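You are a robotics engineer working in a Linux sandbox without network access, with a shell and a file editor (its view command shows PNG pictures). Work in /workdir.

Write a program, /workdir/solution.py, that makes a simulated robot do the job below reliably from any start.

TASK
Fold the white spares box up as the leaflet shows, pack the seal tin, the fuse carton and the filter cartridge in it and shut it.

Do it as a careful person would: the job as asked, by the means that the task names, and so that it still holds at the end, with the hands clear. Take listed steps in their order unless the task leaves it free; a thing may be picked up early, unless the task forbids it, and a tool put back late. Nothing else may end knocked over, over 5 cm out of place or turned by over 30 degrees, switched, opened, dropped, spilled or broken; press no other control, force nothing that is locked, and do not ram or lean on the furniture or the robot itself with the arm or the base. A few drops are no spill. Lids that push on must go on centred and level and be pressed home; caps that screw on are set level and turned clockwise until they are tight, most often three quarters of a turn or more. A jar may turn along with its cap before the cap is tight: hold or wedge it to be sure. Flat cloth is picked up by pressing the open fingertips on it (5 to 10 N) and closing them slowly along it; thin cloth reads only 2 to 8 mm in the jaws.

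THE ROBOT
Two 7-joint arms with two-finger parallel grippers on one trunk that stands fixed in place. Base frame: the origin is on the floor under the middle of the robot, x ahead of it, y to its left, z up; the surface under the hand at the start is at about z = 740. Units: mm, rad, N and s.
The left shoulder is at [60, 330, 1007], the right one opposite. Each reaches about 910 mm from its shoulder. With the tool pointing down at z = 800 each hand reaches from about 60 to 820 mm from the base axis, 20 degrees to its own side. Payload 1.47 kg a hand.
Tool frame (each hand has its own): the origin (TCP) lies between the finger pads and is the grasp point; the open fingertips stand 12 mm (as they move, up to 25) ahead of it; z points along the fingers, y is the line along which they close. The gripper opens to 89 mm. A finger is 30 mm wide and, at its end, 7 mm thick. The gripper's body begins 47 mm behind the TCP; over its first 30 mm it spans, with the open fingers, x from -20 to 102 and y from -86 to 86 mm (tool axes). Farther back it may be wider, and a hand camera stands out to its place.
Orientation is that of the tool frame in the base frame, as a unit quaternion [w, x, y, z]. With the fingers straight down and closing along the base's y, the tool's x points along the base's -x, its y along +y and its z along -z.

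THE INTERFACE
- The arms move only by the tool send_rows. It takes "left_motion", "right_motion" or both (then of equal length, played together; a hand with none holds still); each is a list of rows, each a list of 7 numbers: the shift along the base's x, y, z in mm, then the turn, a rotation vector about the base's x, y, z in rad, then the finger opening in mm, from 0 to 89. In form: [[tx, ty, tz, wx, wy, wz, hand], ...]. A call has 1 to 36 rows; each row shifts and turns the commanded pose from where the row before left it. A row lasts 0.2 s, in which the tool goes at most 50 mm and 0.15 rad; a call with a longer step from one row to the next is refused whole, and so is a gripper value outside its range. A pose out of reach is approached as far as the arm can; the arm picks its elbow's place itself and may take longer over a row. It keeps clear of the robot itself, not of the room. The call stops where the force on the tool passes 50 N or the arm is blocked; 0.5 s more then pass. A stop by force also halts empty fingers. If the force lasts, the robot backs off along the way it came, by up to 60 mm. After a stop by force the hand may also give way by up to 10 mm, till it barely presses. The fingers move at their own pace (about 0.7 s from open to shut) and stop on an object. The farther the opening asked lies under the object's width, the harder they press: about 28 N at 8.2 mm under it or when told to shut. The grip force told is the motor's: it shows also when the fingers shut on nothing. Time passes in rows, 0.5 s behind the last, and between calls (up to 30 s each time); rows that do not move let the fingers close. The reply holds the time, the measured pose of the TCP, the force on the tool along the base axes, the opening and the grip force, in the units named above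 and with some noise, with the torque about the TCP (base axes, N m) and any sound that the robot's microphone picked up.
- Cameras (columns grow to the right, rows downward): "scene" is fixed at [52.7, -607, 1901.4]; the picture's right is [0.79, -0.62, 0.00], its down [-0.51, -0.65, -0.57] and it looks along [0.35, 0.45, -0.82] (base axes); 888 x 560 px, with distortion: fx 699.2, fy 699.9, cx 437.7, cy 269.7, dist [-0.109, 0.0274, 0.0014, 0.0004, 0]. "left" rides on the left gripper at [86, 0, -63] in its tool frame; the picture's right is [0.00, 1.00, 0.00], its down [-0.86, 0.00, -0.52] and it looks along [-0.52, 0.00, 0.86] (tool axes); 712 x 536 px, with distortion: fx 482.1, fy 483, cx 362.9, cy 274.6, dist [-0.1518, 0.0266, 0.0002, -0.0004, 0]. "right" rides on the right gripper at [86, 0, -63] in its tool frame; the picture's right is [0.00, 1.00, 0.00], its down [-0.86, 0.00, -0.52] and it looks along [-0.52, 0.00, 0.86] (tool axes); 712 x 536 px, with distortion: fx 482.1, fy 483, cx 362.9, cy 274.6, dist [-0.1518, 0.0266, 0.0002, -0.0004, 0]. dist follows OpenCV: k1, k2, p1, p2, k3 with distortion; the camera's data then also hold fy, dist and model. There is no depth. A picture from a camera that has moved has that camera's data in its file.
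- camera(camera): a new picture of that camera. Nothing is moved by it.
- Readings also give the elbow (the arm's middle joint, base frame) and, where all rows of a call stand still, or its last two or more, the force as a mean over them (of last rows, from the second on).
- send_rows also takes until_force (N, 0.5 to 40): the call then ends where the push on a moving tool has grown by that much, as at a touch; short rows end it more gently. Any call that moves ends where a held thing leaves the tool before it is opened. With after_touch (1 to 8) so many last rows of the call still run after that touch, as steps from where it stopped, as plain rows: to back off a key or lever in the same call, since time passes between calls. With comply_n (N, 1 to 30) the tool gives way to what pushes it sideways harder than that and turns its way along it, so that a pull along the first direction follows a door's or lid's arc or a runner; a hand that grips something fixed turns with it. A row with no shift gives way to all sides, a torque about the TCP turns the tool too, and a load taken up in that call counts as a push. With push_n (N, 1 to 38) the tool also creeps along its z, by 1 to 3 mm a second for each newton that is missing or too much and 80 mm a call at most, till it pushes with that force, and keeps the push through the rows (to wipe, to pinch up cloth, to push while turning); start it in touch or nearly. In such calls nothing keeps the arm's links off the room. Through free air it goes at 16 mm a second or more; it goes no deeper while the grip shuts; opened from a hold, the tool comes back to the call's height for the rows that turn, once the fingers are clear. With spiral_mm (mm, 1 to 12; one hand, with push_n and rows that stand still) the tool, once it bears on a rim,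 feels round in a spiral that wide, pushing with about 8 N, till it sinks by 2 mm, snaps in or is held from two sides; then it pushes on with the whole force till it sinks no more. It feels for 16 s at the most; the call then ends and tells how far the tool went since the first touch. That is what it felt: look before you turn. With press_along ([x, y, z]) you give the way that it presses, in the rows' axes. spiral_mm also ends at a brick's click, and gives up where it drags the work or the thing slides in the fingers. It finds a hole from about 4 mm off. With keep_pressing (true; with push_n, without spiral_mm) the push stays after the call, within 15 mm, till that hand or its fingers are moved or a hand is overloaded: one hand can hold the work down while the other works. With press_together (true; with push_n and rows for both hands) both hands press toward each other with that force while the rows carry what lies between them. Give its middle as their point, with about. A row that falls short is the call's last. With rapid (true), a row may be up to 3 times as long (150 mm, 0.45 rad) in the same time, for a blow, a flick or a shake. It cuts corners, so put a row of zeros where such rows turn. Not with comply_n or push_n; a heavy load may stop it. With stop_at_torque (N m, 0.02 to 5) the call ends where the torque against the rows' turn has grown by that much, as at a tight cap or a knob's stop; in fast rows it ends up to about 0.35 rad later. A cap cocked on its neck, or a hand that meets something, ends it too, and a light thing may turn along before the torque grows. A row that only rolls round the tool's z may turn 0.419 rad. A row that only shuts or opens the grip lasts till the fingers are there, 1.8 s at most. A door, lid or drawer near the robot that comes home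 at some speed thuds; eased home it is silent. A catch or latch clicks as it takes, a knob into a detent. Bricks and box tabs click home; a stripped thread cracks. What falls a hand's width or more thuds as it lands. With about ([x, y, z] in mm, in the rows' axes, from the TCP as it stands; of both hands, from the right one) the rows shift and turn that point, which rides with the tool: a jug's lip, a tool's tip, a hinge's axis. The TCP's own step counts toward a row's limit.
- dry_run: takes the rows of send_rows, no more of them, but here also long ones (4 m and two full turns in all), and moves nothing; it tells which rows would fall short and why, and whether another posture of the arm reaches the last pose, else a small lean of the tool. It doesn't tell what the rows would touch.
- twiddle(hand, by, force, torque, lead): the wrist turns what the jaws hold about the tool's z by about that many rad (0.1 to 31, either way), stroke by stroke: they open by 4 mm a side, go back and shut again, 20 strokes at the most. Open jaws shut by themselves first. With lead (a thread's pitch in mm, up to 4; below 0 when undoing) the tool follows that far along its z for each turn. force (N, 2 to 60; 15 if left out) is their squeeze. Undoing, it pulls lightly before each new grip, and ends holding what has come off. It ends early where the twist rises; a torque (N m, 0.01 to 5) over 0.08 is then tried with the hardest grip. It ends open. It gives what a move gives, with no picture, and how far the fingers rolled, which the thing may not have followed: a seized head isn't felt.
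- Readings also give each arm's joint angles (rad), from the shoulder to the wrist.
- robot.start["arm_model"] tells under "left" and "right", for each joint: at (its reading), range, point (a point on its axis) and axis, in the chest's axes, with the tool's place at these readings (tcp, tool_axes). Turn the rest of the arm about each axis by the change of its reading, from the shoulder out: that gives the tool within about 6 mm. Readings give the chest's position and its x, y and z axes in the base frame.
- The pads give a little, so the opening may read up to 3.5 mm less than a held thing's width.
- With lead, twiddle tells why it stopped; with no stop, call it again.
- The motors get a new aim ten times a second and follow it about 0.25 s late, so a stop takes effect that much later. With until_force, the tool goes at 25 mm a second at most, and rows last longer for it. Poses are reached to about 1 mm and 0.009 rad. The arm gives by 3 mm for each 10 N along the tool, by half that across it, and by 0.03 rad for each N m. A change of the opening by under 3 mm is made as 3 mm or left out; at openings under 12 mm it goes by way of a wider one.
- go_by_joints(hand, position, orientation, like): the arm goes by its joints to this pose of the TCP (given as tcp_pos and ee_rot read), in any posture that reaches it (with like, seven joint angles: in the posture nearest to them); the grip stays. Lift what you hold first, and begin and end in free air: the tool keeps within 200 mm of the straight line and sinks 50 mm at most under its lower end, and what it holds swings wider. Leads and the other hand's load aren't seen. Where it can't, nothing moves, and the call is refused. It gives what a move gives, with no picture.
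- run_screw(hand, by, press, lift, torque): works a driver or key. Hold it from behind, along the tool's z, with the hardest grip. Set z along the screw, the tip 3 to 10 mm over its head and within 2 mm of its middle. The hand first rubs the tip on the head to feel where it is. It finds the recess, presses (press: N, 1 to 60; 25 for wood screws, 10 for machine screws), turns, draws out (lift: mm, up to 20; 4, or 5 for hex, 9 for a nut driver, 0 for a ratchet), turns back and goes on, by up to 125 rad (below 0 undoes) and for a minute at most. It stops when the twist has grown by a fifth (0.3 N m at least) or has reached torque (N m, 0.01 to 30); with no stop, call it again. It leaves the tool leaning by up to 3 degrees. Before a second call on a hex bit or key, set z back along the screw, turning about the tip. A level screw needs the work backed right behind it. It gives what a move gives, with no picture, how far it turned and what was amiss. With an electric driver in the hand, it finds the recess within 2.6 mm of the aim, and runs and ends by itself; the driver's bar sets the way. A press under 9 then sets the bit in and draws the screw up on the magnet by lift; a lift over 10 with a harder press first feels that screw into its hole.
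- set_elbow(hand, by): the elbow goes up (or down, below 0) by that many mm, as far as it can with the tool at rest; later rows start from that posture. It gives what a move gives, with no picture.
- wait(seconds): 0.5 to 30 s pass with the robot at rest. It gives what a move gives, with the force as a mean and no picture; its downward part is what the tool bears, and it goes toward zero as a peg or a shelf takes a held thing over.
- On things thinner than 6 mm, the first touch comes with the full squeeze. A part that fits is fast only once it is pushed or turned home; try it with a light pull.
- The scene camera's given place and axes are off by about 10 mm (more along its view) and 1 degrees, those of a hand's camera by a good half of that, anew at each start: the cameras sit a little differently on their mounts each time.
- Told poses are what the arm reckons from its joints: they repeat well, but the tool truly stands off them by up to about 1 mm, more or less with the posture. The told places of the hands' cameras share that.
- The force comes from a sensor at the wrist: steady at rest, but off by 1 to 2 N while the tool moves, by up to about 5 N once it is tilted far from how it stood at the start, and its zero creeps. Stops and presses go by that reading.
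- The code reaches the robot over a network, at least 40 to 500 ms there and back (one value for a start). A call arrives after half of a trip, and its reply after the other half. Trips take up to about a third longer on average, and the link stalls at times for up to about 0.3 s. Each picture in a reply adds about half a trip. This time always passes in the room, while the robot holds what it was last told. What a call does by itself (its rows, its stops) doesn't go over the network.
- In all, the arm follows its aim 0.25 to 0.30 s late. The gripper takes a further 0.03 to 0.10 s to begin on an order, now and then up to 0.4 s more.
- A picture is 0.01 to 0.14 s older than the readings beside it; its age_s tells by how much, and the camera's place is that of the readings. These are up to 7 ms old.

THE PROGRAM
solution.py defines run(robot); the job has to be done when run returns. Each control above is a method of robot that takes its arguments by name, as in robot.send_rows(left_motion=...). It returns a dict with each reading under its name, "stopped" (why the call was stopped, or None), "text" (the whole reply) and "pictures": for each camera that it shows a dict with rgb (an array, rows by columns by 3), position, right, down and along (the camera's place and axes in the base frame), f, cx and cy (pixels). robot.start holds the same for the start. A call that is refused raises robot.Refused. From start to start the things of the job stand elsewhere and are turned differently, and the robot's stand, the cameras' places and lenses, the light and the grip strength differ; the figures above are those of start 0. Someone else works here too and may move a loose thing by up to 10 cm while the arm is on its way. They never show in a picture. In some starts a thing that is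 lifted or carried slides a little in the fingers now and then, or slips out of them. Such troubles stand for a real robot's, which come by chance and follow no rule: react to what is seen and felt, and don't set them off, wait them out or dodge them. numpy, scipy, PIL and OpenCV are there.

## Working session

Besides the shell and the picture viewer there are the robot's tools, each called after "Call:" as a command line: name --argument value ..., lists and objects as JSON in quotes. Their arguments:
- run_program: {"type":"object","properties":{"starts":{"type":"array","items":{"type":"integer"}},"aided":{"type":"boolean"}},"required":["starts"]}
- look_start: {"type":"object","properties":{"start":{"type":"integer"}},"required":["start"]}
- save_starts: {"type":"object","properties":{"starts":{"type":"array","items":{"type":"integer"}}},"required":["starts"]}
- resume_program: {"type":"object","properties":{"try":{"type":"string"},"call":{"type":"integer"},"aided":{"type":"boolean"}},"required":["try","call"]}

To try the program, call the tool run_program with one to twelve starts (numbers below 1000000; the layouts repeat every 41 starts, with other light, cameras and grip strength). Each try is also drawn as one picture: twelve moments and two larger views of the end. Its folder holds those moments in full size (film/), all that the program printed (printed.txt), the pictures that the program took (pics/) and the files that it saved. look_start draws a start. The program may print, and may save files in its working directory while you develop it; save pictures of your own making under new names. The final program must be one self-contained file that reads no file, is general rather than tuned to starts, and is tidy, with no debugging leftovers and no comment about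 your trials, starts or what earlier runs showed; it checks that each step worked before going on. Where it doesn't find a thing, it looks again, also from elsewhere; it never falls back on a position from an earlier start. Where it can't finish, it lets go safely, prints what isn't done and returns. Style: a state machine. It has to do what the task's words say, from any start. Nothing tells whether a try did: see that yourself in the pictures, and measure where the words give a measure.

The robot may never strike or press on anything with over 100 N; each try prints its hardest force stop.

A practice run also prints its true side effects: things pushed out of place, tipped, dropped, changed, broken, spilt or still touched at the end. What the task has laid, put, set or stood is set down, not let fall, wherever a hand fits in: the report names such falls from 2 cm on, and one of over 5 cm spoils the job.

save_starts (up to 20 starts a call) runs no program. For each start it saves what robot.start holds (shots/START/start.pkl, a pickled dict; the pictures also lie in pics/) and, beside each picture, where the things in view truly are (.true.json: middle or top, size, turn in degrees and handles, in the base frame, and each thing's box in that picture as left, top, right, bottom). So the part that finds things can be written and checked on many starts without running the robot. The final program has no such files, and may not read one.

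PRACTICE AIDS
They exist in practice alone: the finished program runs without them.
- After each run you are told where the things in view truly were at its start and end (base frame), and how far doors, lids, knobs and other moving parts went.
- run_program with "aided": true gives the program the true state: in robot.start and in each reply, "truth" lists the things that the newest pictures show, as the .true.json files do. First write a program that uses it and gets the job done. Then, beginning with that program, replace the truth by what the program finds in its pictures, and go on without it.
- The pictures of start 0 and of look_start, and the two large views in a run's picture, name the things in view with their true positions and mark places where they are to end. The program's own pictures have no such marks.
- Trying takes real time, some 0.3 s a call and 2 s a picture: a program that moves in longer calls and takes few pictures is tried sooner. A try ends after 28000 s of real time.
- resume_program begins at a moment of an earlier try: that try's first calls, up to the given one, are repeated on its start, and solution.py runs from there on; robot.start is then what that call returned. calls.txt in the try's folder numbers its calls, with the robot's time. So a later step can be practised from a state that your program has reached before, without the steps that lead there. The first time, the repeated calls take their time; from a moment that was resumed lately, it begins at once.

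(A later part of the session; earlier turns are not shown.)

Call:
run_program --starts '[0,7]' --aided true

```text
start 0: the program ran to its end; ended at 34 s after 15 calls; force stops 0; side effects: spares box is still touched; spares box right side is still touched; picture: runs/012_start0/film.png
truly, at the start (base frame, mm): white spares box middle [449.0, 150.0, 741.0], turned -84.0 degrees; seal tin middle [550.0, -46.0, 750.0], turned 47.0 degrees; white spares box inside top [450.0, 151.0, 743.0], turned -84.0 degrees; fuse carton middle [438.0, -118.0, 750.0], turned -50.0 degrees; filter cartridge middle [510.0, -211.0, 750.0], turned -146.0 degrees; white spares box front wall middle [357.0, 141.0, 741.0], turned to -0.0 degrees (shut 90.0, open 0.0); white spares box left side middle [438.0, 257.0, 741.0], turned to -0.0 degrees (shut 90.0, open 0.0); white spares box back wall middle [540.0, 160.0, 741.0], turned to -0.0 degrees (shut 90.0, open 0.0); white spares box wall top middle [328.0, 138.0, 741.0], turned to -0.0 degrees (shut 90.0, open 0.0); white spares box right side middle [460.0, 44.0, 741.0], turned to -0.0 degrees (shut 90.0, open 0.0); white spares box left front ear middle [346.0, 247.0, 741.0], turned to -0.0 degrees (shut 90.0, open 0.0); white spares box inner wall middle [300.0, 135.0, 741.0], turned to -0.0 degrees (shut 90.0, open 0.0); white spares box right front ear middle [368.0, 35.0, 741.0], turned to -0.0 degrees (shut 90.0, open 0.0); white spares box left back ear middle [529.0, 266.0, 741.0], turned to 0.0 degrees (shut 90.0, open 0.0); white spares box right back ear middle [551.0, 53.0, 741.0], turned to 0.0 degrees (shut 90.0, open 0.0); white spares box lid middle [627.0, 169.0, 741.0], turned to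 -0.0 degrees (shut 90.0, open 0.0)
truly, at the end (base frame, mm): white spares box middle [452.0, 155.0, 741.0], turned -84.0 degrees; seal tin middle [550.0, -46.0, 750.0], turned 47.0 degrees; white spares box inside top [454.0, 155.0, 743.0], turned -84.0 degrees; fuse carton middle [438.0, -118.0, 750.0], turned -50.0 degrees; filter cartridge middle [510.0, -211.0, 750.0], turned -146.0 degrees; white spares box right side middle [459.0, 86.0, 764.0], turned to 118.8 degrees (shut 90.0, open 0.0); white spares box left side middle [441.0, 261.0, 742.0], turned to 1.0 degrees (shut 90.0, open 0.0); white spares box right front ear middle [368.0, 72.0, 767.0], turned to -11.0 degrees (shut 90.0, open 0.0); white spares box front wall middle [360.0, 145.0, 742.0], turned to 0.4 degrees (shut 90.0, open 0.0); white spares box back wall middle [544.0, 164.0, 742.0], turned to 0.3 degrees (shut 90.0, open 0.0); white spares box right back ear middle [550.0, 90.0, 766.0], turned to -11.0 degrees (shut 90.0, open 0.0); white spares box left back ear middle [532.0, 270.0, 742.0], turned to 0.5 degrees (shut 90.0, open 0.0); white spares box left front ear middle [349.0, 252.0, 742.0], turned to 0.4 degrees (shut 90.0, open 0.0); white spares box wall top middle [331.0, 142.0, 742.0], turned to -0.1 degrees (shut 90.0, open 0.0); white spares box inner wall middle [303.0, 139.0, 742.0], turned to -0.0 degrees (shut 90.0, open 0.0); white spares box lid middle [630.0, 173.0, 742.0], turned to -0.3 degrees (shut 90.0, open 0.0)
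truly, parts that move: white spares box front wall turns from 90 (shut) to 0 (open) degrees: -0 at the start, -0 to 0.4 on the way, 0.4 at the end; white spares box left side turns from 90 (shut) to 0 (open) degrees: -0 at the start, -0 to 1 on the way, 1 at the end; white spares box back wall turns from 90 (shut) to 0 (open) degrees: -0 at the start, -0 to 0.3 on the way, 0.3 at the end; white spares box wall top turns from 90 (shut) to 0 (open) degrees: -0 at the start, -0.1 to -0 on the way, -0.1 at the end; white spares box right side turns from 90 (shut) to 0 (open) degrees: -0 at the start, -0 to 146.9 on the way, 118.8 at the end; white spares box left front ear turns from 90 (shut) to 0 (open) degrees: -0 at the start, -0 to 0.4 on the way, 0.4 at the end; white spares box inner wall turns from 90 (shut) to 0 (open) degrees: -0 at the start, -0 to -0 on the way, -0 at the end; white spares box right front ear turns from 90 (shut) to 0 (open) degrees: -0 at the start, -27.9 to -0 on the way, -11 at the end
 much as was asked; the  
edge #7 t=17.7 | r p=[459.9  47.9 762.8] err=[0.2 0.  0.1] f=[ 0.7 -1.1 -0.1] w=60.1 STOP row 8 (right hand): the force on the tool changed by as much as was asked; the  
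edge at 50.04511032387779 0.25856403634111297
lifted #8 t=21.7 | r p=[459.   67.4 799.7] err=[ 1.8 -4.9  1.4] f=[-0.5 -8.7  4.4] w=61.6 
      BW=0.1 LBE=0.1 LS=0.1 RS=48 ([450.0, 152.0, 741.0], -84.0, 0)
released #9 t=23.9 | r p=[461.2  31.  771.9] err=[-0.3 -0.2 -0.1] f=[ 0.2 -0.1 -0.1] w=40.2 
      BW=0.1 LBE=0.1 LS=0.1 RS=19.5 ([450.0, 152.0, 741.0], -84.0, 0)
half #10 t=27.2 | r p=[457.4  74.3 806.4] err=[ 0.5 -0.6  0.1] f=[-0.2 -3.2  0.3] w=27.3 
      BW=0.1 LBE=0.1 LS=0.1 RS=85.2 ([450.0, 152.0, 741.0], -84.0, 0)
over #11 t=29.7 | r p=[457.6  95.8 784.4] err=[ 3.5 -5.4  5.9] f=[ -2.2 -12.   10.5] w=22.6 
      BW=0.3 FW=0.4 LBE=0.5 LFE=0.4 LS=1 lid=-0.3 RBE=-19.9 RFE=-19.9 RS=144.3 WT=-0.1 ([452.0, 155.0, 741.0], -84.0, 0)
flat #12 t=31.4 | l p=[448.3 190.6 764. ] err=[ 2.6  2.2 -0.1] f=[-0.4  3.6 17. ] w=0.0 | r p=[457.6  96.7 782.8] err=[0. 0. 0.] f=[ -1.4 -10.8   8.9] w=23.0 
      BW=0.3 FW=0.4 LBE=0.5 LFE=0.4 LS=1 lid=-0.3 RBE=-27.9 RFE=-27.9 RS=146.5 WT=-0.1 ([452.0, 155.0, 741.0], -84.0, 0)
free #15 t=33.7 | l p=[448.4 190.6 764. ] err=[ 2.7  2.2 -0.1] f=[-1.   2.9 17.8] w=0.0 | r p=[451.6  90.  807.2] err=[0. 0. 0.] f=[ 0.5 -0.9  1.3] w=19.9 STOP row 4 (right hand): the held thing left the tool; the commanded pose is now the 
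      BW=0.3 FW=0.4 LBE=0.5 LFE=0.4 LS=1 lid=-0.3 RBE=-11 RFE=-11 RS=119.7 WT=-0.1 ([452.0, 155.0, 741.0], -84.0, 0)
time_s: 33.7
left_tcp_pos: [448.4, 190.6, 764.0]
left_ee_rot: [0.302, 0.952, 0.05, 0.021]
left_wrist_force: [-1.0, 2.9, 17.8]
left_still pressing with: 18
left_moment: [-0.07, 0.17, -0.04]
left_width: 0.0
left_gripper_force: 19.8
left_joint angles: [0.278, 0.241, -0.126, 2.482, 1.264, 0.653, -0.867]
left_elbow: [177.0, 304.1, 1279.0]
right_tcp_pos: [451.6, 90.0, 807.2]
right_ee_rot: [-0.263, 0.963, 0.052, -0.014]
right_wrist_force: [0.5, -0.9, 1.3]
right_moment: [-0.01, -0.01, -0.01]
right_width: 19.9
right_gripper_force: 0.1
right_joint angles: [0.731, 0.445, 0.005, 2.035, 0.948, 0.529, -0.176]
right_elbow: [189.1, -214.0, 1248.9]
right joints allow a turn about the tool's z of: [3.316, -4.189]
chest position: [-0.1, 0.1, 1006.9]
chest axes: [[1.0, 0.0001, 0.0003], [-0.0001, 1.0, 0.0], [-0.0003, 0.0, 1.0]]
stopped in row 4 (right hand): the held thing left the tool; the commanded pose is now the measured one

start 7: the program ran to its end; ended at 29 s after 15 calls; force stops 0; side effects: spares box is still touched; picture: runs/012_start7/film.png
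truly, at the start (base frame, mm): white spares box middle [473.0, 129.0, 741.0], turned -83.0 degrees; seal tin middle [398.0, -76.0, 750.0], turned -81.0 degrees; white spares box inside top [475.0, 129.0, 743.0], turned -83.0 degrees; fuse carton middle [490.0, -64.0, 750.0], turned 64.0 degrees; filter cartridge middle [483.0, -192.0, 750.0], turned 33.0 degrees; white spares box left back ear middle [551.0, 247.0, 741.0], turned to 0.0 degrees (shut 90.0, open 0.0); white spares box back wall middle [564.0, 140.0, 741.0], turned to -0.0 degrees (shut 90.0, open 0.0); white spares box left side middle [460.0, 236.0, 741.0], turned to -0.0 degrees (shut 90.0, open 0.0); white spares box left lid wing middle [642.0, 247.0, 741.0], turned to 0.0 degrees (shut 90.0, open 0.0); white spares box lid middle [651.0, 151.0, 741.0], turned to -0.0 degrees (shut 90.0, open 0.0); white spares box right back ear middle [577.0, 34.0, 741.0], turned to 0.0 degrees (shut 90.0, open 0.0); white spares box left front ear middle [368.0, 224.0, 741.0], turned to -0.0 degrees (shut 90.0, open 0.0); white spares box front wall middle [381.0, 118.0, 741.0], turned to -0.0 degrees (shut 90.0, open 0.0); worn seal middle [562.0, 388.0, 745.0], turned 90.0 degrees; white spares box right side middle [486.0, 23.0, 741.0], turned to -0.0 degrees (shut 90.0, open 0.0); white spares box right lid wing middle [665.0, 56.0, 741.0], turned to 0.0 degrees (shut 90.0, open 0.0)
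truly, at the end (base frame, mm): white spares box middle [474.0, 129.0, 741.0], turned -83.0 degrees; seal tin middle [398.0, -76.0, 750.0], turned -81.0 degrees; white spares box inside top [475.0, 129.0, 743.0], turned -83.0 degrees; fuse carton middle [490.0, -64.0, 750.0], turned 64.0 degrees; filter cartridge middle [483.0, -192.0, 750.0], turned 33.0 degrees; white spares box left side middle [461.0, 235.0, 741.0], turned to 0.1 degrees (shut 90.0, open 0.0); white spares box right side middle [487.0, 23.0, 742.0], turned to 0.0 degrees (shut 90.0, open 0.0); white spares box back wall middle [565.0, 140.0, 741.0], turned to 0.1 degrees (shut 90.0, open 0.0); white spares box front wall middle [382.0, 118.0, 741.0], turned to 0.0 degrees (shut 90.0, open 0.0); white spares box left back ear middle [552.0, 246.0, 742.0], turned to 0.1 degrees (shut 90.0, open 0.0); white spares box left front ear middle [369.0, 224.0, 742.0], turned to 0.0 degrees (shut 90.0, open 0.0); white spares box right front ear middle [395.0, 12.0, 742.0], turned to 0.0 degrees (shut 90.0, open 0.0); white spares box right back ear middle [578.0, 34.0, 742.0], turned to 0.0 degrees (shut 90.0, open 0.0); white spares box wall top middle [354.0, 114.0, 742.0], turned to -0.0 degrees (shut 90.0, open 0.0); white spares box inner wall middle [325.0, 111.0, 742.0], turned to -0.0 degrees (shut 90.0, open 0.0); white spares box lid middle [652.0, 151.0, 742.0], turned to -0.0 degrees (shut 90.0, open 0.0)
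truly, parts that move: white spares box left back ear turns from 90 (shut) to 0 (open) degrees: 0 at the start, 0 to 0.1 on the way, 0.1 at the end; white spares box back wall turns from 90 (shut) to 0 (open) degrees: -0 at the start, -0 to 0.1 on the way, 0.1 at the end; white spares box left side turns from 90 (shut) to 0 (open) degrees: -0 at the start, -0 to 0.1 on the way, 0.1 at the end; white spares box left lid wing turns from 90 (shut) to 0 (open) degrees: 0 at the start, 0 to 0 on the way, 0 at the end; white spares box lid turns from 90 (shut) to 0 (open) degrees: -0 at the start, -0 to -0 on the way, -0 at the end; white spares box right back ear turns from 90 (shut) to 0 (open) degrees: 0 at the start, 0 to 0 on the way, 0 at the end; white spares box left front ear turns from 90 (shut) to 0 (open) degrees: -0 at the start, -0 to -0 on the way, 0 at the end; white spares box front wall turns from 90 (shut) to 0 (open) degrees: -0 at the start, -0 to -0 on the way, 0 at the end
turned #1 t=5.0 | l p=[450.4 249.4 950.5] err=[ 0.4 -0.6  0.5] f=[-0.1  0.4 -0.6] w=0.0 | r p=[430.3 -48.6 950.8] err=[0.3 1.4 0.8] f=[0.  0.3 0.4] w=59.8 
hold #4 t=9.0 | l p=[468.7 167.5 763.8] err=[0. 0. 0.] f=[-5.3  1.2 18.4] w=0.0 | r p=[485.5  23.5 792.7] err=[-0.5  0.3  0.3] f=[0.  0.3 0.2] w=59.8 
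table #6 t=12.4 | r p=[485.4  24.2 762.9] err=[-0.5  0.5  0. ] f=[ 0.   0.2 -0.1] w=59.8 STOP row 8 (right hand): the force on the tool changed by as much as was asked; the  
edge #7 t=13.9 | r p=[485.3  25.3 762.5] err=[-0.4 -0.1 -0.4] f=[ 0.1 -0.1 -0.1] w=59.8 STOP row 4 (right hand): the force on the tool changed by as much as was asked; the  
edge at 51.79109340624811 0.45856403634104476
lifted #8 t=17.6 | r p=[482.5  49.8 798.6] err=[-0.2  0.1  0.1] f=[-0.1  0.2 -0.2] w=59.8 
       ([474.0, 129.0, 741.0], -83.0, 0)
released #9 t=19.7 | r p=[487.6   9.8 772. ] err=[ 0.  -0.6  0. ] f=[0.  0.6 0.6] w=40.1 
       ([474.0, 129.0, 741.0], -83.0, 0)
half #10 t=22.9 | r p=[482.3  53.8 805.8] err=[ 0.1 -0.2 -0.5] f=[0.1 0.6 0.4] w=26.5 
       ([474.0, 129.0, 741.0], -83.0, 0)
over #11 t=25.2 | r p=[479.2  80.2 777.8] err=[ 0.2 -0.1 -0.7] f=[-0.4  0.6  0.6] w=20.4 
      LS=0.1 ([474.0, 129.0, 741.0], -83.0, 0)
flat #12 t=26.6 | l p=[469.5 167.3 763.8] err=[ 0.8 -0.2  0. ] f=[-4.8  1.  18.2] w=0.0 | r p=[480.9  78.9 768.6] err=[0. 0. 0.] f=[-1.1 -2.4  5.6] w=20.7 
      BW=0.1 LS=0.1 ([474.0, 129.0, 741.0], -83.0, 0)
free #15 t=29.3 | l p=[469.5 167.3 763.8] err=[ 0.8 -0.2  0. ] f=[-4.8  1.1 18.3] w=0.0 | r p=[482.6  35.8 824.8] err=[-2.   1.4 -6.8] f=[-0.5  0.5  0.3] w=20.4 
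      BW=0.1 LBE=0.1 LS=0.1 ([474.0, 129.0, 741.0], -83.0, 0)
time_s: 29.3
left_tcp_pos: [469.5, 167.3, 763.8]
left_ee_rot: [0.304, 0.951, 0.056, 0.021]
left_wrist_force: [-4.8, 1.1, 18.3]
left_still pressing with: 18
left_moment: [-0.16, 0.04, -0.01]
left_width: 0.0
left_gripper_force: 22.1
left_joint angles: [0.998, 0.428, -0.829, 2.389, 1.454, 0.887, -0.871]
left_elbow: [176.2, 222.0, 1259.1]
right_tcp_pos: [482.6, 35.8, 824.8]
right_ee_rot: [-0.261, 0.964, 0.056, -0.017]
right_wrist_force: [-0.5, 0.5, 0.3]
right_moment: [-0.14, -0.1, -0.04]
right_width: 20.4
right_gripper_force: 0.0
right_joint angles: [0.363, 0.396, 0.253, 2.068, 0.742, 0.569, -0.141]
right_elbow: [205.0, -260.9, 1257.8]
right joints allow a turn about the tool's z of: [3.316, -4.189]
chest position: [-0.4, -0.1, 1006.9]
chest axes: [[1.0, 0.0, 0.0004], [0.0, 1.0, 0.0001], [-0.0004, -0.0001, 1.0]]
```

```bash
cd /workdir; for d in $(ls -d runs/* | tail -2); do ls -l --time-style=full-iso $d/printed.txt; cat $d/printed.txt | grep -v '^left\|^right\|^chest'; done
```

```text
-rw-r--r-- 1 agent agent 2957 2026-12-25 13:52:12.525398173 +0000 runs/012_start0/printed.txt
turned #1 t=5.2 | l p=[450.2 249.7 951.2] err=[ 0.2 -0.3  1.2] f=[-0.3 -0.2  0. ] w=0.0 | r p=[430.4 -49.1 951.3] err=[0.4 0.9 1.3] f=[-0.2  0.1  0.2] w=60.1 
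hold #4 t=11.5 | l p=[445.7 188.4 764.1] err=[0. 0. 0.] f=[-4.5  0.2 17.3] w=0.0 | r p=[459.9  44.4 793.4] err=[-0.2  0.5  1. ] f=[ 0.  -0.1  0.3] w=60.1 
table #6 t=15.3 | r p=[460.2  45.4 762.7] err=[0.1 1.  0. ] f=[0.1 0.1 0.3] w=60.1 STOP row 8 (right hand): the force on the tool changed by as much as was asked; the  
edge #7 t=17.7 | r p=[459.9  47.9 762.8] err=[0.2 0.  0.1] f=[ 0.7 -1.1 -0.1] w=60.1 STOP row 8 (right hand): the force on the tool changed by as much as was asked; the  
edge at 50.04511032387779 0.25856403634111297
lifted #8 t=21.7 | r p=[459.   67.4 799.7] err=[ 1.8 -4.9  1.4] f=[-0.5 -8.7  4.4] w=61.6 
      BW=0.1 LBE=0.1 LS=0.1 RS=48 ([450.0, 152.0, 741.0], -84.0, 0)
released #9 t=23.9 | r p=[461.2  31.  771.9] err=[-0.3 -0.2 -0.1] f=[ 0.2 -0.1 -0.1] w=40.2 
      BW=0.1 LBE=0.1 LS=0.1 RS=19.5 ([450.0, 152.0, 741.0], -84.0, 0)
half #10 t=27.2 | r p=[457.4  74.3 806.4] err=[ 0.5 -0.6  0.1] f=[-0.2 -3.2  0.3] w=27.3 
      BW=0.1 LBE=0.1 LS=0.1 RS=85.2 ([450.0, 152.0, 741.0], -84.0, 0)
over #11 t=29.7 | r p=[457.6  95.8 784.4] err=[ 3.5 -5.4  5.9] f=[ -2.2 -12.   10.5] w=22.6 
      BW=0.3 FW=0.4 LBE=0.5 LFE=0.4 LS=1 lid=-0.3 RBE=-19.9 RFE=-19.9 RS=144.3 WT=-0.1 ([452.0, 155.0, 741.0], -84.0, 0)
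flat #12 t=31.4 | l p=[448.3 190.6 764. ] err=[ 2.6  2.2 -0.1] f=[-0.4  3.6 17. ] w=0.0 | r p=[457.6  96.7 782.8] err=[0. 0. 0.] f=[ -1.4 -10.8   8.9] w=23.0 
      BW=0.3 FW=0.4 LBE=0.5 LFE=0.4 LS=1 lid=-0.3 RBE=-27.9 RFE=-27.9 RS=146.5 WT=-0.1 ([452.0, 155.0, 741.0], -84.0, 0)
free #15 t=33.7 | l p=[448.4 190.6 764. ] err=[ 2.7  2.2 -0.1] f=[-1.   2.9 17.8] w=0.0 | r p=[451.6  90.  807.2] err=[0. 0. 0.] f=[ 0.5 -0.9  1.3] w=19.9 STOP row 4 (right hand): the held thing left the tool; the commanded pose is now the 
      BW=0.3 FW=0.4 LBE=0.5 LFE=0.4 LS=1 lid=-0.3 RBE=-11 RFE=-11 RS=119.7 WT=-0.1 ([452.0, 155.0, 741.0], -84.0, 0)
time_s: 33.7
stopped in row 4 (right hand): the held thing left the tool; the commanded pose is now the measured one
-rw-r--r-- 1 agent agent 2484 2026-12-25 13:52:08.911397274 +0000 runs/012_start7/printed.txt
turned #1 t=5.0 | l p=[450.4 249.4 950.5] err=[ 0.4 -0.6  0.5] f=[-0.1  0.4 -0.6] w=0.0 | r p=[430.3 -48.6 950.8] err=[0.3 1.4 0.8] f=[0.  0.3 0.4] w=59.8 
hold #4 t=9.0 | l p=[468.7 167.5 763.8] err=[0. 0. 0.] f=[-5.3  1.2 18.4] w=0.0 | r p=[485.5  23.5 792.7] err=[-0.5  0.3  0.3] f=[0.  0.3 0.2] w=59.8 
table #6 t=12.4 | r p=[485.4  24.2 762.9] err=[-0.5  0.5  0. ] f=[ 0.   0.2 -0.1] w=59.8 STOP row 8 (right hand): the force on the tool changed by as much as was asked; the  
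edge #7 t=13.9 | r p=[485.3  25.3 762.5] err=[-0.4 -0.1 -0.4] f=[ 0.1 -0.1 -0.1] w=59.8 STOP row 4 (right hand): the force on the tool changed by as much as was asked; the  
edge at 51.79109340624811 0.45856403634104476
lifted #8 t=17.6 | r p=[482.5  49.8 798.6] err=[-0.2  0.1  0.1] f=[-0.1  0.2 -0.2] w=59.8 
       ([474.0, 129.0, 741.0], -83.0, 0)
released #9 t=19.7 | r p=[487.6   9.8 772. ] err=[ 0.  -0.6  0. ] f=[0.  0.6 0.6] w=40.1 
       ([474.0, 129.0, 741.0], -83.0, 0)
half #10 t=22.9 | r p=[482.3  53.8 805.8] err=[ 0.1 -0.2 -0.5] f=[0.1 0.6 0.4] w=26.5 
       ([474.0, 129.0, 741.0], -83.0, 0)
over #11 t=25.2 | r p=[479.2  80.2 777.8] err=[ 0.2 -0.1 -0.7] f=[-0.4  0.6  0.6] w=20.4 
      LS=0.1 ([474.0, 129.0, 741.0], -83.0, 0)
flat #12 t=26.6 | l p=[469.5 167.3 763.8] err=[ 0.8 -0.2  0. ] f=[-4.8  1.  18.2] w=0.0 | r p=[480.9  78.9 768.6] err=[0. 0. 0.] f=[-1.1 -2.4  5.6] w=20.7 
      BW=0.1 LS=0.1 ([474.0, 129.0, 741.0], -83.0, 0)
free #15 t=29.3 | l p=[469.5 167.3 763.8] err=[ 0.8 -0.2  0. ] f=[-4.8  1.1 18.3] w=0.0 | r p=[482.6  35.8 824.8] err=[-2.   1.4 -6.8] f=[-0.5  0.5  0.3] w=20.4 
      BW=0.1 LBE=0.1 LS=0.1 ([474.0, 129.0, 741.0], -83.0, 0)
time_s: 29.3
```

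```bash
cd /workdir; ls; ls dev runs; cat dev/lib.py; cat dev/ops.py; cat dev/e5.py; cat dev/mk.sh
```

```text
dev
pics
runs
shots
solution.py
start0
tmp
dev:
cam.py
e1.py
e2.py
e3.py
e4.py
e5.py
geo.py
lib.py
m.py
mk.sh
ops.py

runs:
003_start0
004_start0
005_start0
006_start0
007_start0
008_start0
009_start0
010_start0
011_start0
012_start0
012_start7
import time, json, pickle
import numpy as np
import cv2
from scipy.spatial.transform import Rotation as Rot, Slerp

def q2R(q): return Rot.from_quat([q[1],q[2],q[3],q[0]]).as_matrix()
def R2q(R):
    x,y,z,w=Rot.from_matrix(R).as_quat(); return [w,x,y,z]
def rot(axis,deg):
    a=np.array(axis,float); return Rot.from_rotvec(a/np.linalg.norm(a)*np.radians(deg)).as_matrix()
X,Y,Z=np.eye(3)
DOWN=np.array([[-1,0,0],[0,1,0],[0,0,-1.]])
V=lambda *a: np.array(a,float)

class Bot:
    def __init__(s,robot):
        s.r=robot; s.last=robot.start; s.n=0
        s.cmd={}; s.grip={}
        for h in ('left','right'):
            s.sync(h); s.grip[h]=min(89,max(0,s.last[h+'_width']))
    def pose(s,h): return np.array(s.last[h+'_tcp_pos'],float),q2R(s.last[h+'_ee_rot'])
    def sync(s,h): s.cmd[h]=s.pose(h)
    def force(s,h): return np.array(s.last[h+'_wrist_force'],float)
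    def take(s,r):
        s.last={**s.last,**r}; s.n+=1
        return r
    def cam(s,c):
        r=s.r.camera(camera=c); s.n+=1
        if 'truth' in r: s.last['truth']=r['truth']
        return r['pictures'][c]
    def rows(s,h,pts,n_each):
        p0,R0=s.cmd[h]; g0=s.grip[h]; out=[]
        for (p,R,g),n in zip(pts,n_each):
            w=Rot.from_matrix(R@R0.T).as_rotvec()
            for i in range(n): out.append([*((p-p0)/n),*(w/n),g])
            p0,R0=p,R
        return [[float(v) for v in r] for r in out]
    def move(s,step=40,turn=0.13,hold=0,left=None,right=None,**kw):
        """left/right: list of (p,R,g) waypoints (None keeps)"""
        plan={}
        for h,w in (('left',left),('right',right)):
            if w is None: continue
            if isinstance(w,tuple): w=[w]
            p0,R0=s.cmd[h]; g0=s.grip[h]; L=[]
            for p,R,g in w:
                p=p0 if p is None else np.array(p,float); R=R0 if R is None else R; g=g0 if g is None else g
                n=max(1,int(np.ceil(max(np.linalg.norm(p-p0)/step,Rot.from_matrix(R@R0.T).magnitude()/turn)-1e-6)))
                L.append((p,R,g,n)); p0,R0,g0=p,R,g
            plan[h]=L
        m=max(len(L) for L in plan.values())
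        for L in plan.values():
            while len(L)<m: L.append((*L[-1][:3],1))
        ns=[max(L[i][3] for L in plan.values()) for i in range(m)]
        rows={h:s.rows(h,[w[:3] for w in L],ns) for h,L in plan.items()}
        for h in rows: rows[h]+=[[0,0,0,0,0,0,rows[h][-1][6]]]*hold
        N=len(next(iter(rows.values())))
        for i in range(0,N,36):
            r=s.take(s.r.send_rows(**{h+'_motion':rows[h][i:i+36] for h in rows},**kw))
            if r['stopped']:
                import re
                m=re.search(r'row (\d+)',r['stopped']); k=i+int(m.group(1))-1 if m else None
                for h in rows:
                    p0,R0=s.cmd[h]; s.sync(h); s.grip[h]=rows[h][min(N,i+36)-1 if k is None else k][6]
                    if k is not None and "on the row's line" in r['stopped']:
                        a=np.array(rows[h]); q=p0+a[:k,:3].sum(0); d=a[k,:3]; R=R0
                        for w in a[:k+1,3:6]: R=Rot.from_rotvec(w).as_matrix()@R
                        if np.linalg.norm(d)>1e-6: d=d/np.linalg.norm(d); q=q+d*((s.cmd[h][0]-q)@d)
                        s.cmd[h]=(q,R)
                return r
        for h,L in plan.items():
            s.cmd[h]=L[-1][:2]; s.grip[h]=L[-1][2]
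        return r

def unit(v): v=np.array(v,float); return v/np.linalg.norm(v)
def tool(z,x):
    z=unit(z); x=np.array(x,float); x=unit(x-z*(x@z)); return np.column_stack([x,np.cross(z,x),z])
CAM_P=V(86,0,-63); CAM_A=V(-0.5177,0,0.8556)
def campose(eye,target,side):
    """tool pose for the camera at eye looking at target; side: where the camera sits relative to the fingers"""
    a=unit(np.array(target,float)-eye); C=tool(a,side)
    R=C@tool(CAM_A,X).T
    return np.array(eye,float)-R@CAM_P,R
def show(b,tag='',hs=('left','right')):
    s=tag+' #%d t=%.1f'%(b.n,b.last['time_s'])
    for h in hs:
        p,R=b.pose(h); e=p-b.cmd[h][0]
        s+=' | %s p=%s err=%s f=%s w=%.1f'%(h[0],np.round(p,1),np.round(e,1),b.force(h),b.last[h+'_width'])
    if b.last.get('stopped'): s+=' STOP '+str(b.last['stopped'])[11:90]
    extra=[l[:110] for l in b.last['text'].split('\n') if not l.startswith(('left','right','time_s','chest','stops so far','stopped in'))]
    print(s,extra if extra else '')
def angles(b):
    T={t['name']:t for t in b.last.get('truth',[])}
    s=' '.join('%s=%g'%(''.join(w[0] for w in n.split()[3:]).upper() if len(n.split())>4 else n.split()[3],t['now']) for n,t in sorted(T.items()) if 'now' in t)
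    bx=T.get('white spares box')
    print('     ',' '.join(w for w in s.split() if not w.endswith(('=0','=-0'))), (bx['centre'],bx['yaw'],bx['tilt']) if bx else '')

TABLE=740.
def tipz(g): return float(np.interp(g,[0,10,30,50,70,89],[24.6,25,24.9,22.8,19,12.1]))
class Frame:
    def __init__(s,x,y,deg): s.o=V(x,y,TABLE); s.R=rot(Z,deg); s.deg=deg
    def p(s,*v): return s.o+s.R@V(*v)
    def d(s,*v): return s.R@V(*v)
    def inv(s,p): return s.R.T@(np.array(p)-s.o)
    def at(s,pt,z,x,g=3,off=(0,0,0)):
        """tool pose with finger-tip centre (+off in tool frame) at pt"""
        R=s.R@tool(z,x); return (s.p(*pt)-R@(V(0,0,tipz(g))+V(*off)),R,g)
def truthframe(b):
    T={t['name']:t for t in b.last['truth']}; t=T['white spares box']
    return Frame(t['centre'][0],t['centre'][1],t['yaw']+90)
def sd(x): return np.sin(np.radians(x))
def cd(x): return np.cos(np.radians(x))
def touch(b,h,d,dist,f=2,step=1.0):
    return b.move(**{h:(b.cmd[h][0]+unit(d)*dist,None,None)},step=step,until_force=f)
def shift(b,h,d,**kw):
    return b.move(**{h:(b.cmd[h][0]+np.array(d,float),None,None)},**kw)

def press(b,h,n,rows=6,along=(0,0,-1)):
    g=b.grip[h]
    r=b.take(b.r.send_rows(**{h+'_motion':[[0,0,0,0,0,0,g]]*rows},push_n=n,keep_pressing=True,press_along=[float(v) for v in along]))
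    b.sync(h); return r
SIDE={'left':1,'right':-1}
OTHER={'left':'right','right':'left'}
def pad(F,H,u,cam,du,z,lean,g):
    """outer pad's tip edge at H+du*u, height z; hand leaning outward"""
    u=V(*u); zt=-u*sd(lean)-Z*cd(lean); Rl=tool(zt,cam); s=np.sign(Rl[:,1]@u)
    return F.at(V(*H)+u*du+Z*z,zt,cam,g,(0,s*g/2,0))
def padpos(b,F,h,H,u):
    p,R=b.cmd[h]; g=b.grip[h]; s=np.sign(R[:,1]@F.d(*u))
    q=F.inv(p+R@V(0,s*g/2,tipz(g)))-V(*H); return q@V(*u),q[2]
def go(b,h,w,**kw): return b.move(**{h:w},**kw)
def lift(b,F,h,H,u,cam,r,top,dl=6):
    P=lambda du,z,lean=3,g=60:pad(F,H,u,cam,du,z,lean,g)
    go(b,h,[P(r+4,25),P(r+4,3.5)],step=15)
    touch(b,h,-Z,8,2,0.8); show(b,'table',[h])
    touch(b,h,-F.d(*u),10,3,0.8); show(b,'edge',[h])
    e,z=padpos(b,F,h,H,u); print('edge at',e,z)
    w=[P(e-r+(r-dl)*cd(t),z+(r-dl)*sd(t)) for t in [0,0,0,*np.arange(5,top+1,5)]]
    go(b,h,w,step=5); show(b,'lifted',[h]); angles(b)
    return e,z
def flatten(b,F,h,H,u,cam,r,t0):
    P=lambda du,z,lean=3,g=60:pad(F,H,u,cam,du,z,lean,g)
    du,z=padpos(b,F,h,H,u)
    go(b,h,[P(du+8,z+8),P(r+8,z+4,6,45),P(r+4,5,10,40)],step=15); show(b,'released',[h]); angles(b)
    w=[]
    for t in np.arange(t0,171,10):
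        lam=np.interp(t,[80,150],[10,30]); g=np.interp(t,[50,110],[40,20])
        c=V(cd(t),sd(t)); n=V(sd(t),-cd(t))
        q=r*c+1.5*n-12*V(sd(lam),cd(lam)) if t<80 else (r-12)*c+1.5*n
        if t>150: q=q+7*sd(t-150)*n
        w.append(P(q[0],max(3,q[1]+1.5),lam,g))
    k=len(w)//2
    go(b,h,w[:k],step=8); show(b,'half',[h]); angles(b)
    go(b,h,w[k:],step=8); show(b,'over',[h]); angles(b)
def run(robot):
    b=Bot(robot); F=truthframe(b); A=(1,0,0)
    Lh=lambda z:F.at((0,25,z),(0,-sd(35),-cd(35)),A,0)
    b.move(left=[(V(450,250,1000),rot(Z,90)@DOWN,0),(V(450,250,950),rot(Z,180)@DOWN,0)],right=[(V(420,-120,1000),rot(Z,-90)@DOWN,60),(V(430,-50,950),rot(Z,-180)@DOWN,60)],turn=0.145); show(b,'turned')
    b.move(left=Lh(30),right=pad(F,(0,-81.5,0),(0,-1,0),A,54,30,3,60)); b.move(left=Lh(8)); press(b,'left',18,4); show(b,'hold')
    lift(b,F,'right',(0,-81.5,0),(0,-1,0),A,49.5,55)
    flatten(b,F,'right',(0,-81.5,0),(0,-1,0),A,49.5,20)
    press(b,'right',10,4); show(b,'flat'); angles(b)
    b.cam('right'); b.cam('scene')
    go(b,'right',[pad(F,(0,-81.5,0),(0,-1,0),A,-30,40,30,20),pad(F,(0,-81.5,0),(0,-1,0),A,10,65,30,20)],step=15); show(b,'free'); angles(b)
    print(b.last['text'])
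#!/bin/bash
cd /workdir; cat dev/lib.py "$@" > solution.py
```

```bash
cd /workdir; cat dev/geo.py; cat dev/cam.py; cat dev/m.py; ls runs/012_start0 runs/012_start0/pics; cat runs/012_start0/printed.txt | tail -40
```

```text
# offline geometry: hand model, box model, clearance
import numpy as np, itertools
exec(open('/workdir/dev/lib.py').read())
def _box(x0,x1,y0,y1,z0,z1): return np.array(list(itertools.product((x0,x1),(y0,y1),(z0,z1))),float)
def hand_parts(g):
    t=tipz(g); h=g/2; P={}
    ky=np.interp(g,[0,45,89],[52,71,86]); kz=np.interp(g,[0,45,89],[-38,-50,-66])
    for s,n in ((1,'+'),(-1,'-')):
        M=np.array([1,s,1])
        P['finger'+n]=np.vstack([_box(-15,15,h,h+7,t-38,t),_box(-8,8,h,h+13,t-38,t-8)])*M
        P['link'+n]=np.array([[x,y,z] for x in(-14,14) for y,z in((h+2,t-38),(h+16,t-44),(ky,kz+3),(ky,kz-5),(45,-70),(12,-50))])*M
    P['body']=np.vstack([_box(-28,28,-53,53,-48,-60),_box(-37,37,-45,45,-150,-140)])
    P['bbox']=_box(-58,-30,-18,18,-118,-76)
    P['cam']=np.array([[x,y,z] for y in(-16,16) for x,z in((68,-72),(88,-59),(110,-85),(88,-100))],float)
    P['stalk']=np.array([[x,y,z] for y in(-8,8) for x,z in((78,-82),(85,-95),(33,-110),(33,-125))],float)
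    P['wrist']=np.array([[40*cd(a),40*sd(a),z] for a in range(0,360,45) for z in(-150,-290)])
    return P
def hand_world(pose):
    p,R,g=pose; return {k:v@R.T+p for k,v in hand_parts(g).items()}
def gjk(A,B):
    """distance between convex hulls (0 if they overlap)"""
    from scipy.optimize import nnls
    D=(A[:,None]-B[None]).reshape(-1,3)
    w,_=nnls(np.vstack([D.T,np.full(len(D),1e3)]),np.array([0,0,0,1e3]))
    return float(np.linalg.norm(D.T@w/w.sum()))
def clearance(PA,PB,far=60):
    best=(far,None,None)
    for a,A in PA.items():
        for b,B in PB.items():
            gap=np.maximum(A.min(0)-B.max(0),B.min(0)-A.max(0)).clip(0)
            if np.linalg.norm(gap)>=best[0]: continue
            d=gjk(A,B)
            if d<best[0]: best=(round(d,1),a,b)
    return best
import json, numpy as np, cv2
from PIL import Image
def load(path):
    d=json.load(open(path.replace('.png','.json')))
    d={k:(np.array(v,float) if isinstance(v,list) else v) for k,v in d.items()}
    d['rgb']=np.array(Image.open(path).convert('RGB')); return d
def project(c,P):
    P=np.asarray(P,float)-c['position']
    z=P@c['along']; x=P@c['right']/z; y=P@c['down']/z
    k1,k2,p1,p2,k3=c['dist']; r2=x*x+y*y; k=1+k1*r2+k2*r2**2+k3*r2**3
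    u=x*k+2*p1*x*y+p2*(r2+2*x*x); v=y*k+p1*(r2+2*y*y)+2*p2*x*y
    uv=np.stack([c['f']*u+c['cx'],c['fy']*v+c['cy']],-1)
    uv[(z<1)|(r2>1.6)]=-1000
    return uv
def rays(c,uv):
    K=np.array([[c['f'],0,c['cx']],[0,c['fy'],c['cy']],[0,0,1]])
    n=cv2.undistortPointsIter(np.asarray(uv,float).reshape(-1,1,2),K,c['dist'],None,None,(3,30,1e-9)).reshape(-1,2)
    return n[:,:1]*c['right']+n[:,1:]*c['down']+c['along']
def onplane(c,uv,z):
    d=rays(c,uv); return c['position']+d*((z-c['position'][2])/d[:,2])[:,None]
def rectify(c,o,ex,ey,xr,yr,s):
    xs=np.arange(xr[0],xr[1],1/s); ys=np.arange(yr[0],yr[1],1/s)
    P=np.asarray(o)+xs[None,:,None]*np.asarray(ex)+ys[:,None,None]*np.asarray(ey)
    uv=project(c,P).astype(np.float32)
    return cv2.remap(c['rgb'],uv[...,0],uv[...,1],cv2.INTER_CUBIC)
import sys,glob
from PIL import Image, ImageDraw
# montage: out cols scale files...
out,cols,sc=sys.argv[1],int(sys.argv[2]),float(sys.argv[3]); fs=sys.argv[4:]
ims=[Image.open(f).convert('RGB') for f in fs]
w=int(max(i.width for i in ims)*sc); h=int(max(i.height for i in ims)*sc)
W=Image.new('RGB',(w*cols,h*((len(ims)+cols-1)//cols)))
for k,(i,f) in enumerate(zip(ims,fs)):
    i=i.resize((int(i.width*sc),int(i.height*sc)),Image.LANCZOS)
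    d=ImageDraw.Draw(i); d.rectangle((0,0,130,12),fill='black'); d.text((2,0),f.split('/')[-1],fill='yellow')
    W.paste(i,((k%cols)*w,(k//cols)*h))
W.save(out)
runs/012_start0:
calls.txt
film
film.png
pics
printed.txt
solution.py

runs/012_start0/pics:
000_left.json
000_left.png
000_right.json
000_right.png
000_scene.json
000_scene.png
018_right.json
018_right.png
019_scene.json
019_scene.png
turned #1 t=5.2 | l p=[450.2 249.7 951.2] err=[ 0.2 -0.3  1.2] f=[-0.3 -0.2  0. ] w=0.0 | r p=[430.4 -49.1 951.3] err=[0.4 0.9 1.3] f=[-0.2  0.1  0.2] w=60.1 
hold #4 t=11.5 | l p=[445.7 188.4 764.1] err=[0. 0. 0.] f=[-4.5  0.2 17.3] w=0.0 | r p=[459.9  44.4 793.4] err=[-0.2  0.5  1. ] f=[ 0.  -0.1  0.3] w=60.1 
table #6 t=15.3 | r p=[460.2  45.4 762.7] err=[0.1 1.  0. ] f=[0.1 0.1 0.3] w=60.1 STOP row 8 (right hand): the force on the tool changed by as much as was asked; the  
edge #7 t=17.7 | r p=[459.9  47.9 762.8] err=[0.2 0.  0.1] f=[ 0.7 -1.1 -0.1] w=60.1 STOP row 8 (right hand): the force on the tool changed by as much as was asked; the  
edge at 50.04511032387779 0.25856403634111297
lifted #8 t=21.7 | r p=[459.   67.4 799.7] err=[ 1.8 -4.9  1.4] f=[-0.5 -8.7  4.4] w=61.6 
      BW=0.1 LBE=0.1 LS=0.1 RS=48 ([450.0, 152.0, 741.0], -84.0, 0)
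released #9 t=23.9 | r p=[461.2  31.  771.9] err=[-0.3 -0.2 -0.1] f=[ 0.2 -0.1 -0.1] w=40.2 
      BW=0.1 LBE=0.1 LS=0.1 RS=19.5 ([450.0, 152.0, 741.0], -84.0, 0)
half #10 t=27.2 | r p=[457.4  74.3 806.4] err=[ 0.5 -0.6  0.1] f=[-0.2 -3.2  0.3] w=27.3 
      BW=0.1 LBE=0.1 LS=0.1 RS=85.2 ([450.0, 152.0, 741.0], -84.0, 0)
over #11 t=29.7 | r p=[457.6  95.8 784.4] err=[ 3.5 -5.4  5.9] f=[ -2.2 -12.   10.5] w=22.6 
      BW=0.3 FW=0.4 LBE=0.5 LFE=0.4 LS=1 lid=-0.3 RBE=-19.9 RFE=-19.9 RS=144.3 WT=-0.1 ([452.0, 155.0, 741.0], -84.0, 0)
flat #12 t=31.4 | l p=[448.3 190.6 764. ] err=[ 2.6  2.2 -0.1] f=[-0.4  3.6 17. ] w=0.0 | r p=[457.6  96.7 782.8] err=[0. 0. 0.] f=[ -1.4 -10.8   8.9] w=23.0 
      BW=0.3 FW=0.4 LBE=0.5 LFE=0.4 LS=1 lid=-0.3 RBE=-27.9 RFE=-27.9 RS=146.5 WT=-0.1 ([452.0, 155.0, 741.0], -84.0, 0)
free #15 t=33.7 | l p=[448.4 190.6 764. ] err=[ 2.7  2.2 -0.1] f=[-1.   2.9 17.8] w=0.0 | r p=[451.6  90.  807.2] err=[0. 0. 0.] f=[ 0.5 -0.9  1.3] w=19.9 STOP row 4 (right hand): the held thing left the tool; the commanded pose is now the 
      BW=0.3 FW=0.4 LBE=0.5 LFE=0.4 LS=1 lid=-0.3 RBE=-11 RFE=-11 RS=119.7 WT=-0.1 ([452.0, 155.0, 741.0], -84.0, 0)
time_s: 33.7
left_tcp_pos: [448.4, 190.6, 764.0]
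left_ee_rot: [0.302, 0.952, 0.05, 0.021]
left_wrist_force: [-1.0, 2.9, 17.8]
left_still pressing with: 18
left_moment: [-0.07, 0.17, -0.04]
left_width: 0.0
left_gripper_force: 19.8
left_joint angles: [0.278, 0.241, -0.126, 2.482, 1.264, 0.653, -0.867]
left_elbow: [177.0, 304.1, 1279.0]
right_tcp_pos: [451.6, 90.0, 807.2]
right_ee_rot: [-0.263, 0.963, 0.052, -0.014]
right_wrist_force: [0.5, -0.9, 1.3]
right_moment: [-0.01, -0.01, -0.01]
right_width: 19.9
right_gripper_force: 0.1
right_joint angles: [0.731, 0.445, 0.005, 2.035, 0.948, 0.529, -0.176]
right_elbow: [189.1, -214.0, 1248.9]
right joints allow a turn about the tool's z of: [3.316, -4.189]
chest position: [-0.1, 0.1, 1006.9]
chest axes: [[1.0, 0.0001, 0.0003], [-0.0001, 1.0, 0.0], [-0.0003, 0.0, 1.0]]
stopped in row 4 (right hand): the held thing left the tool; the commanded pose is now the measured one
```

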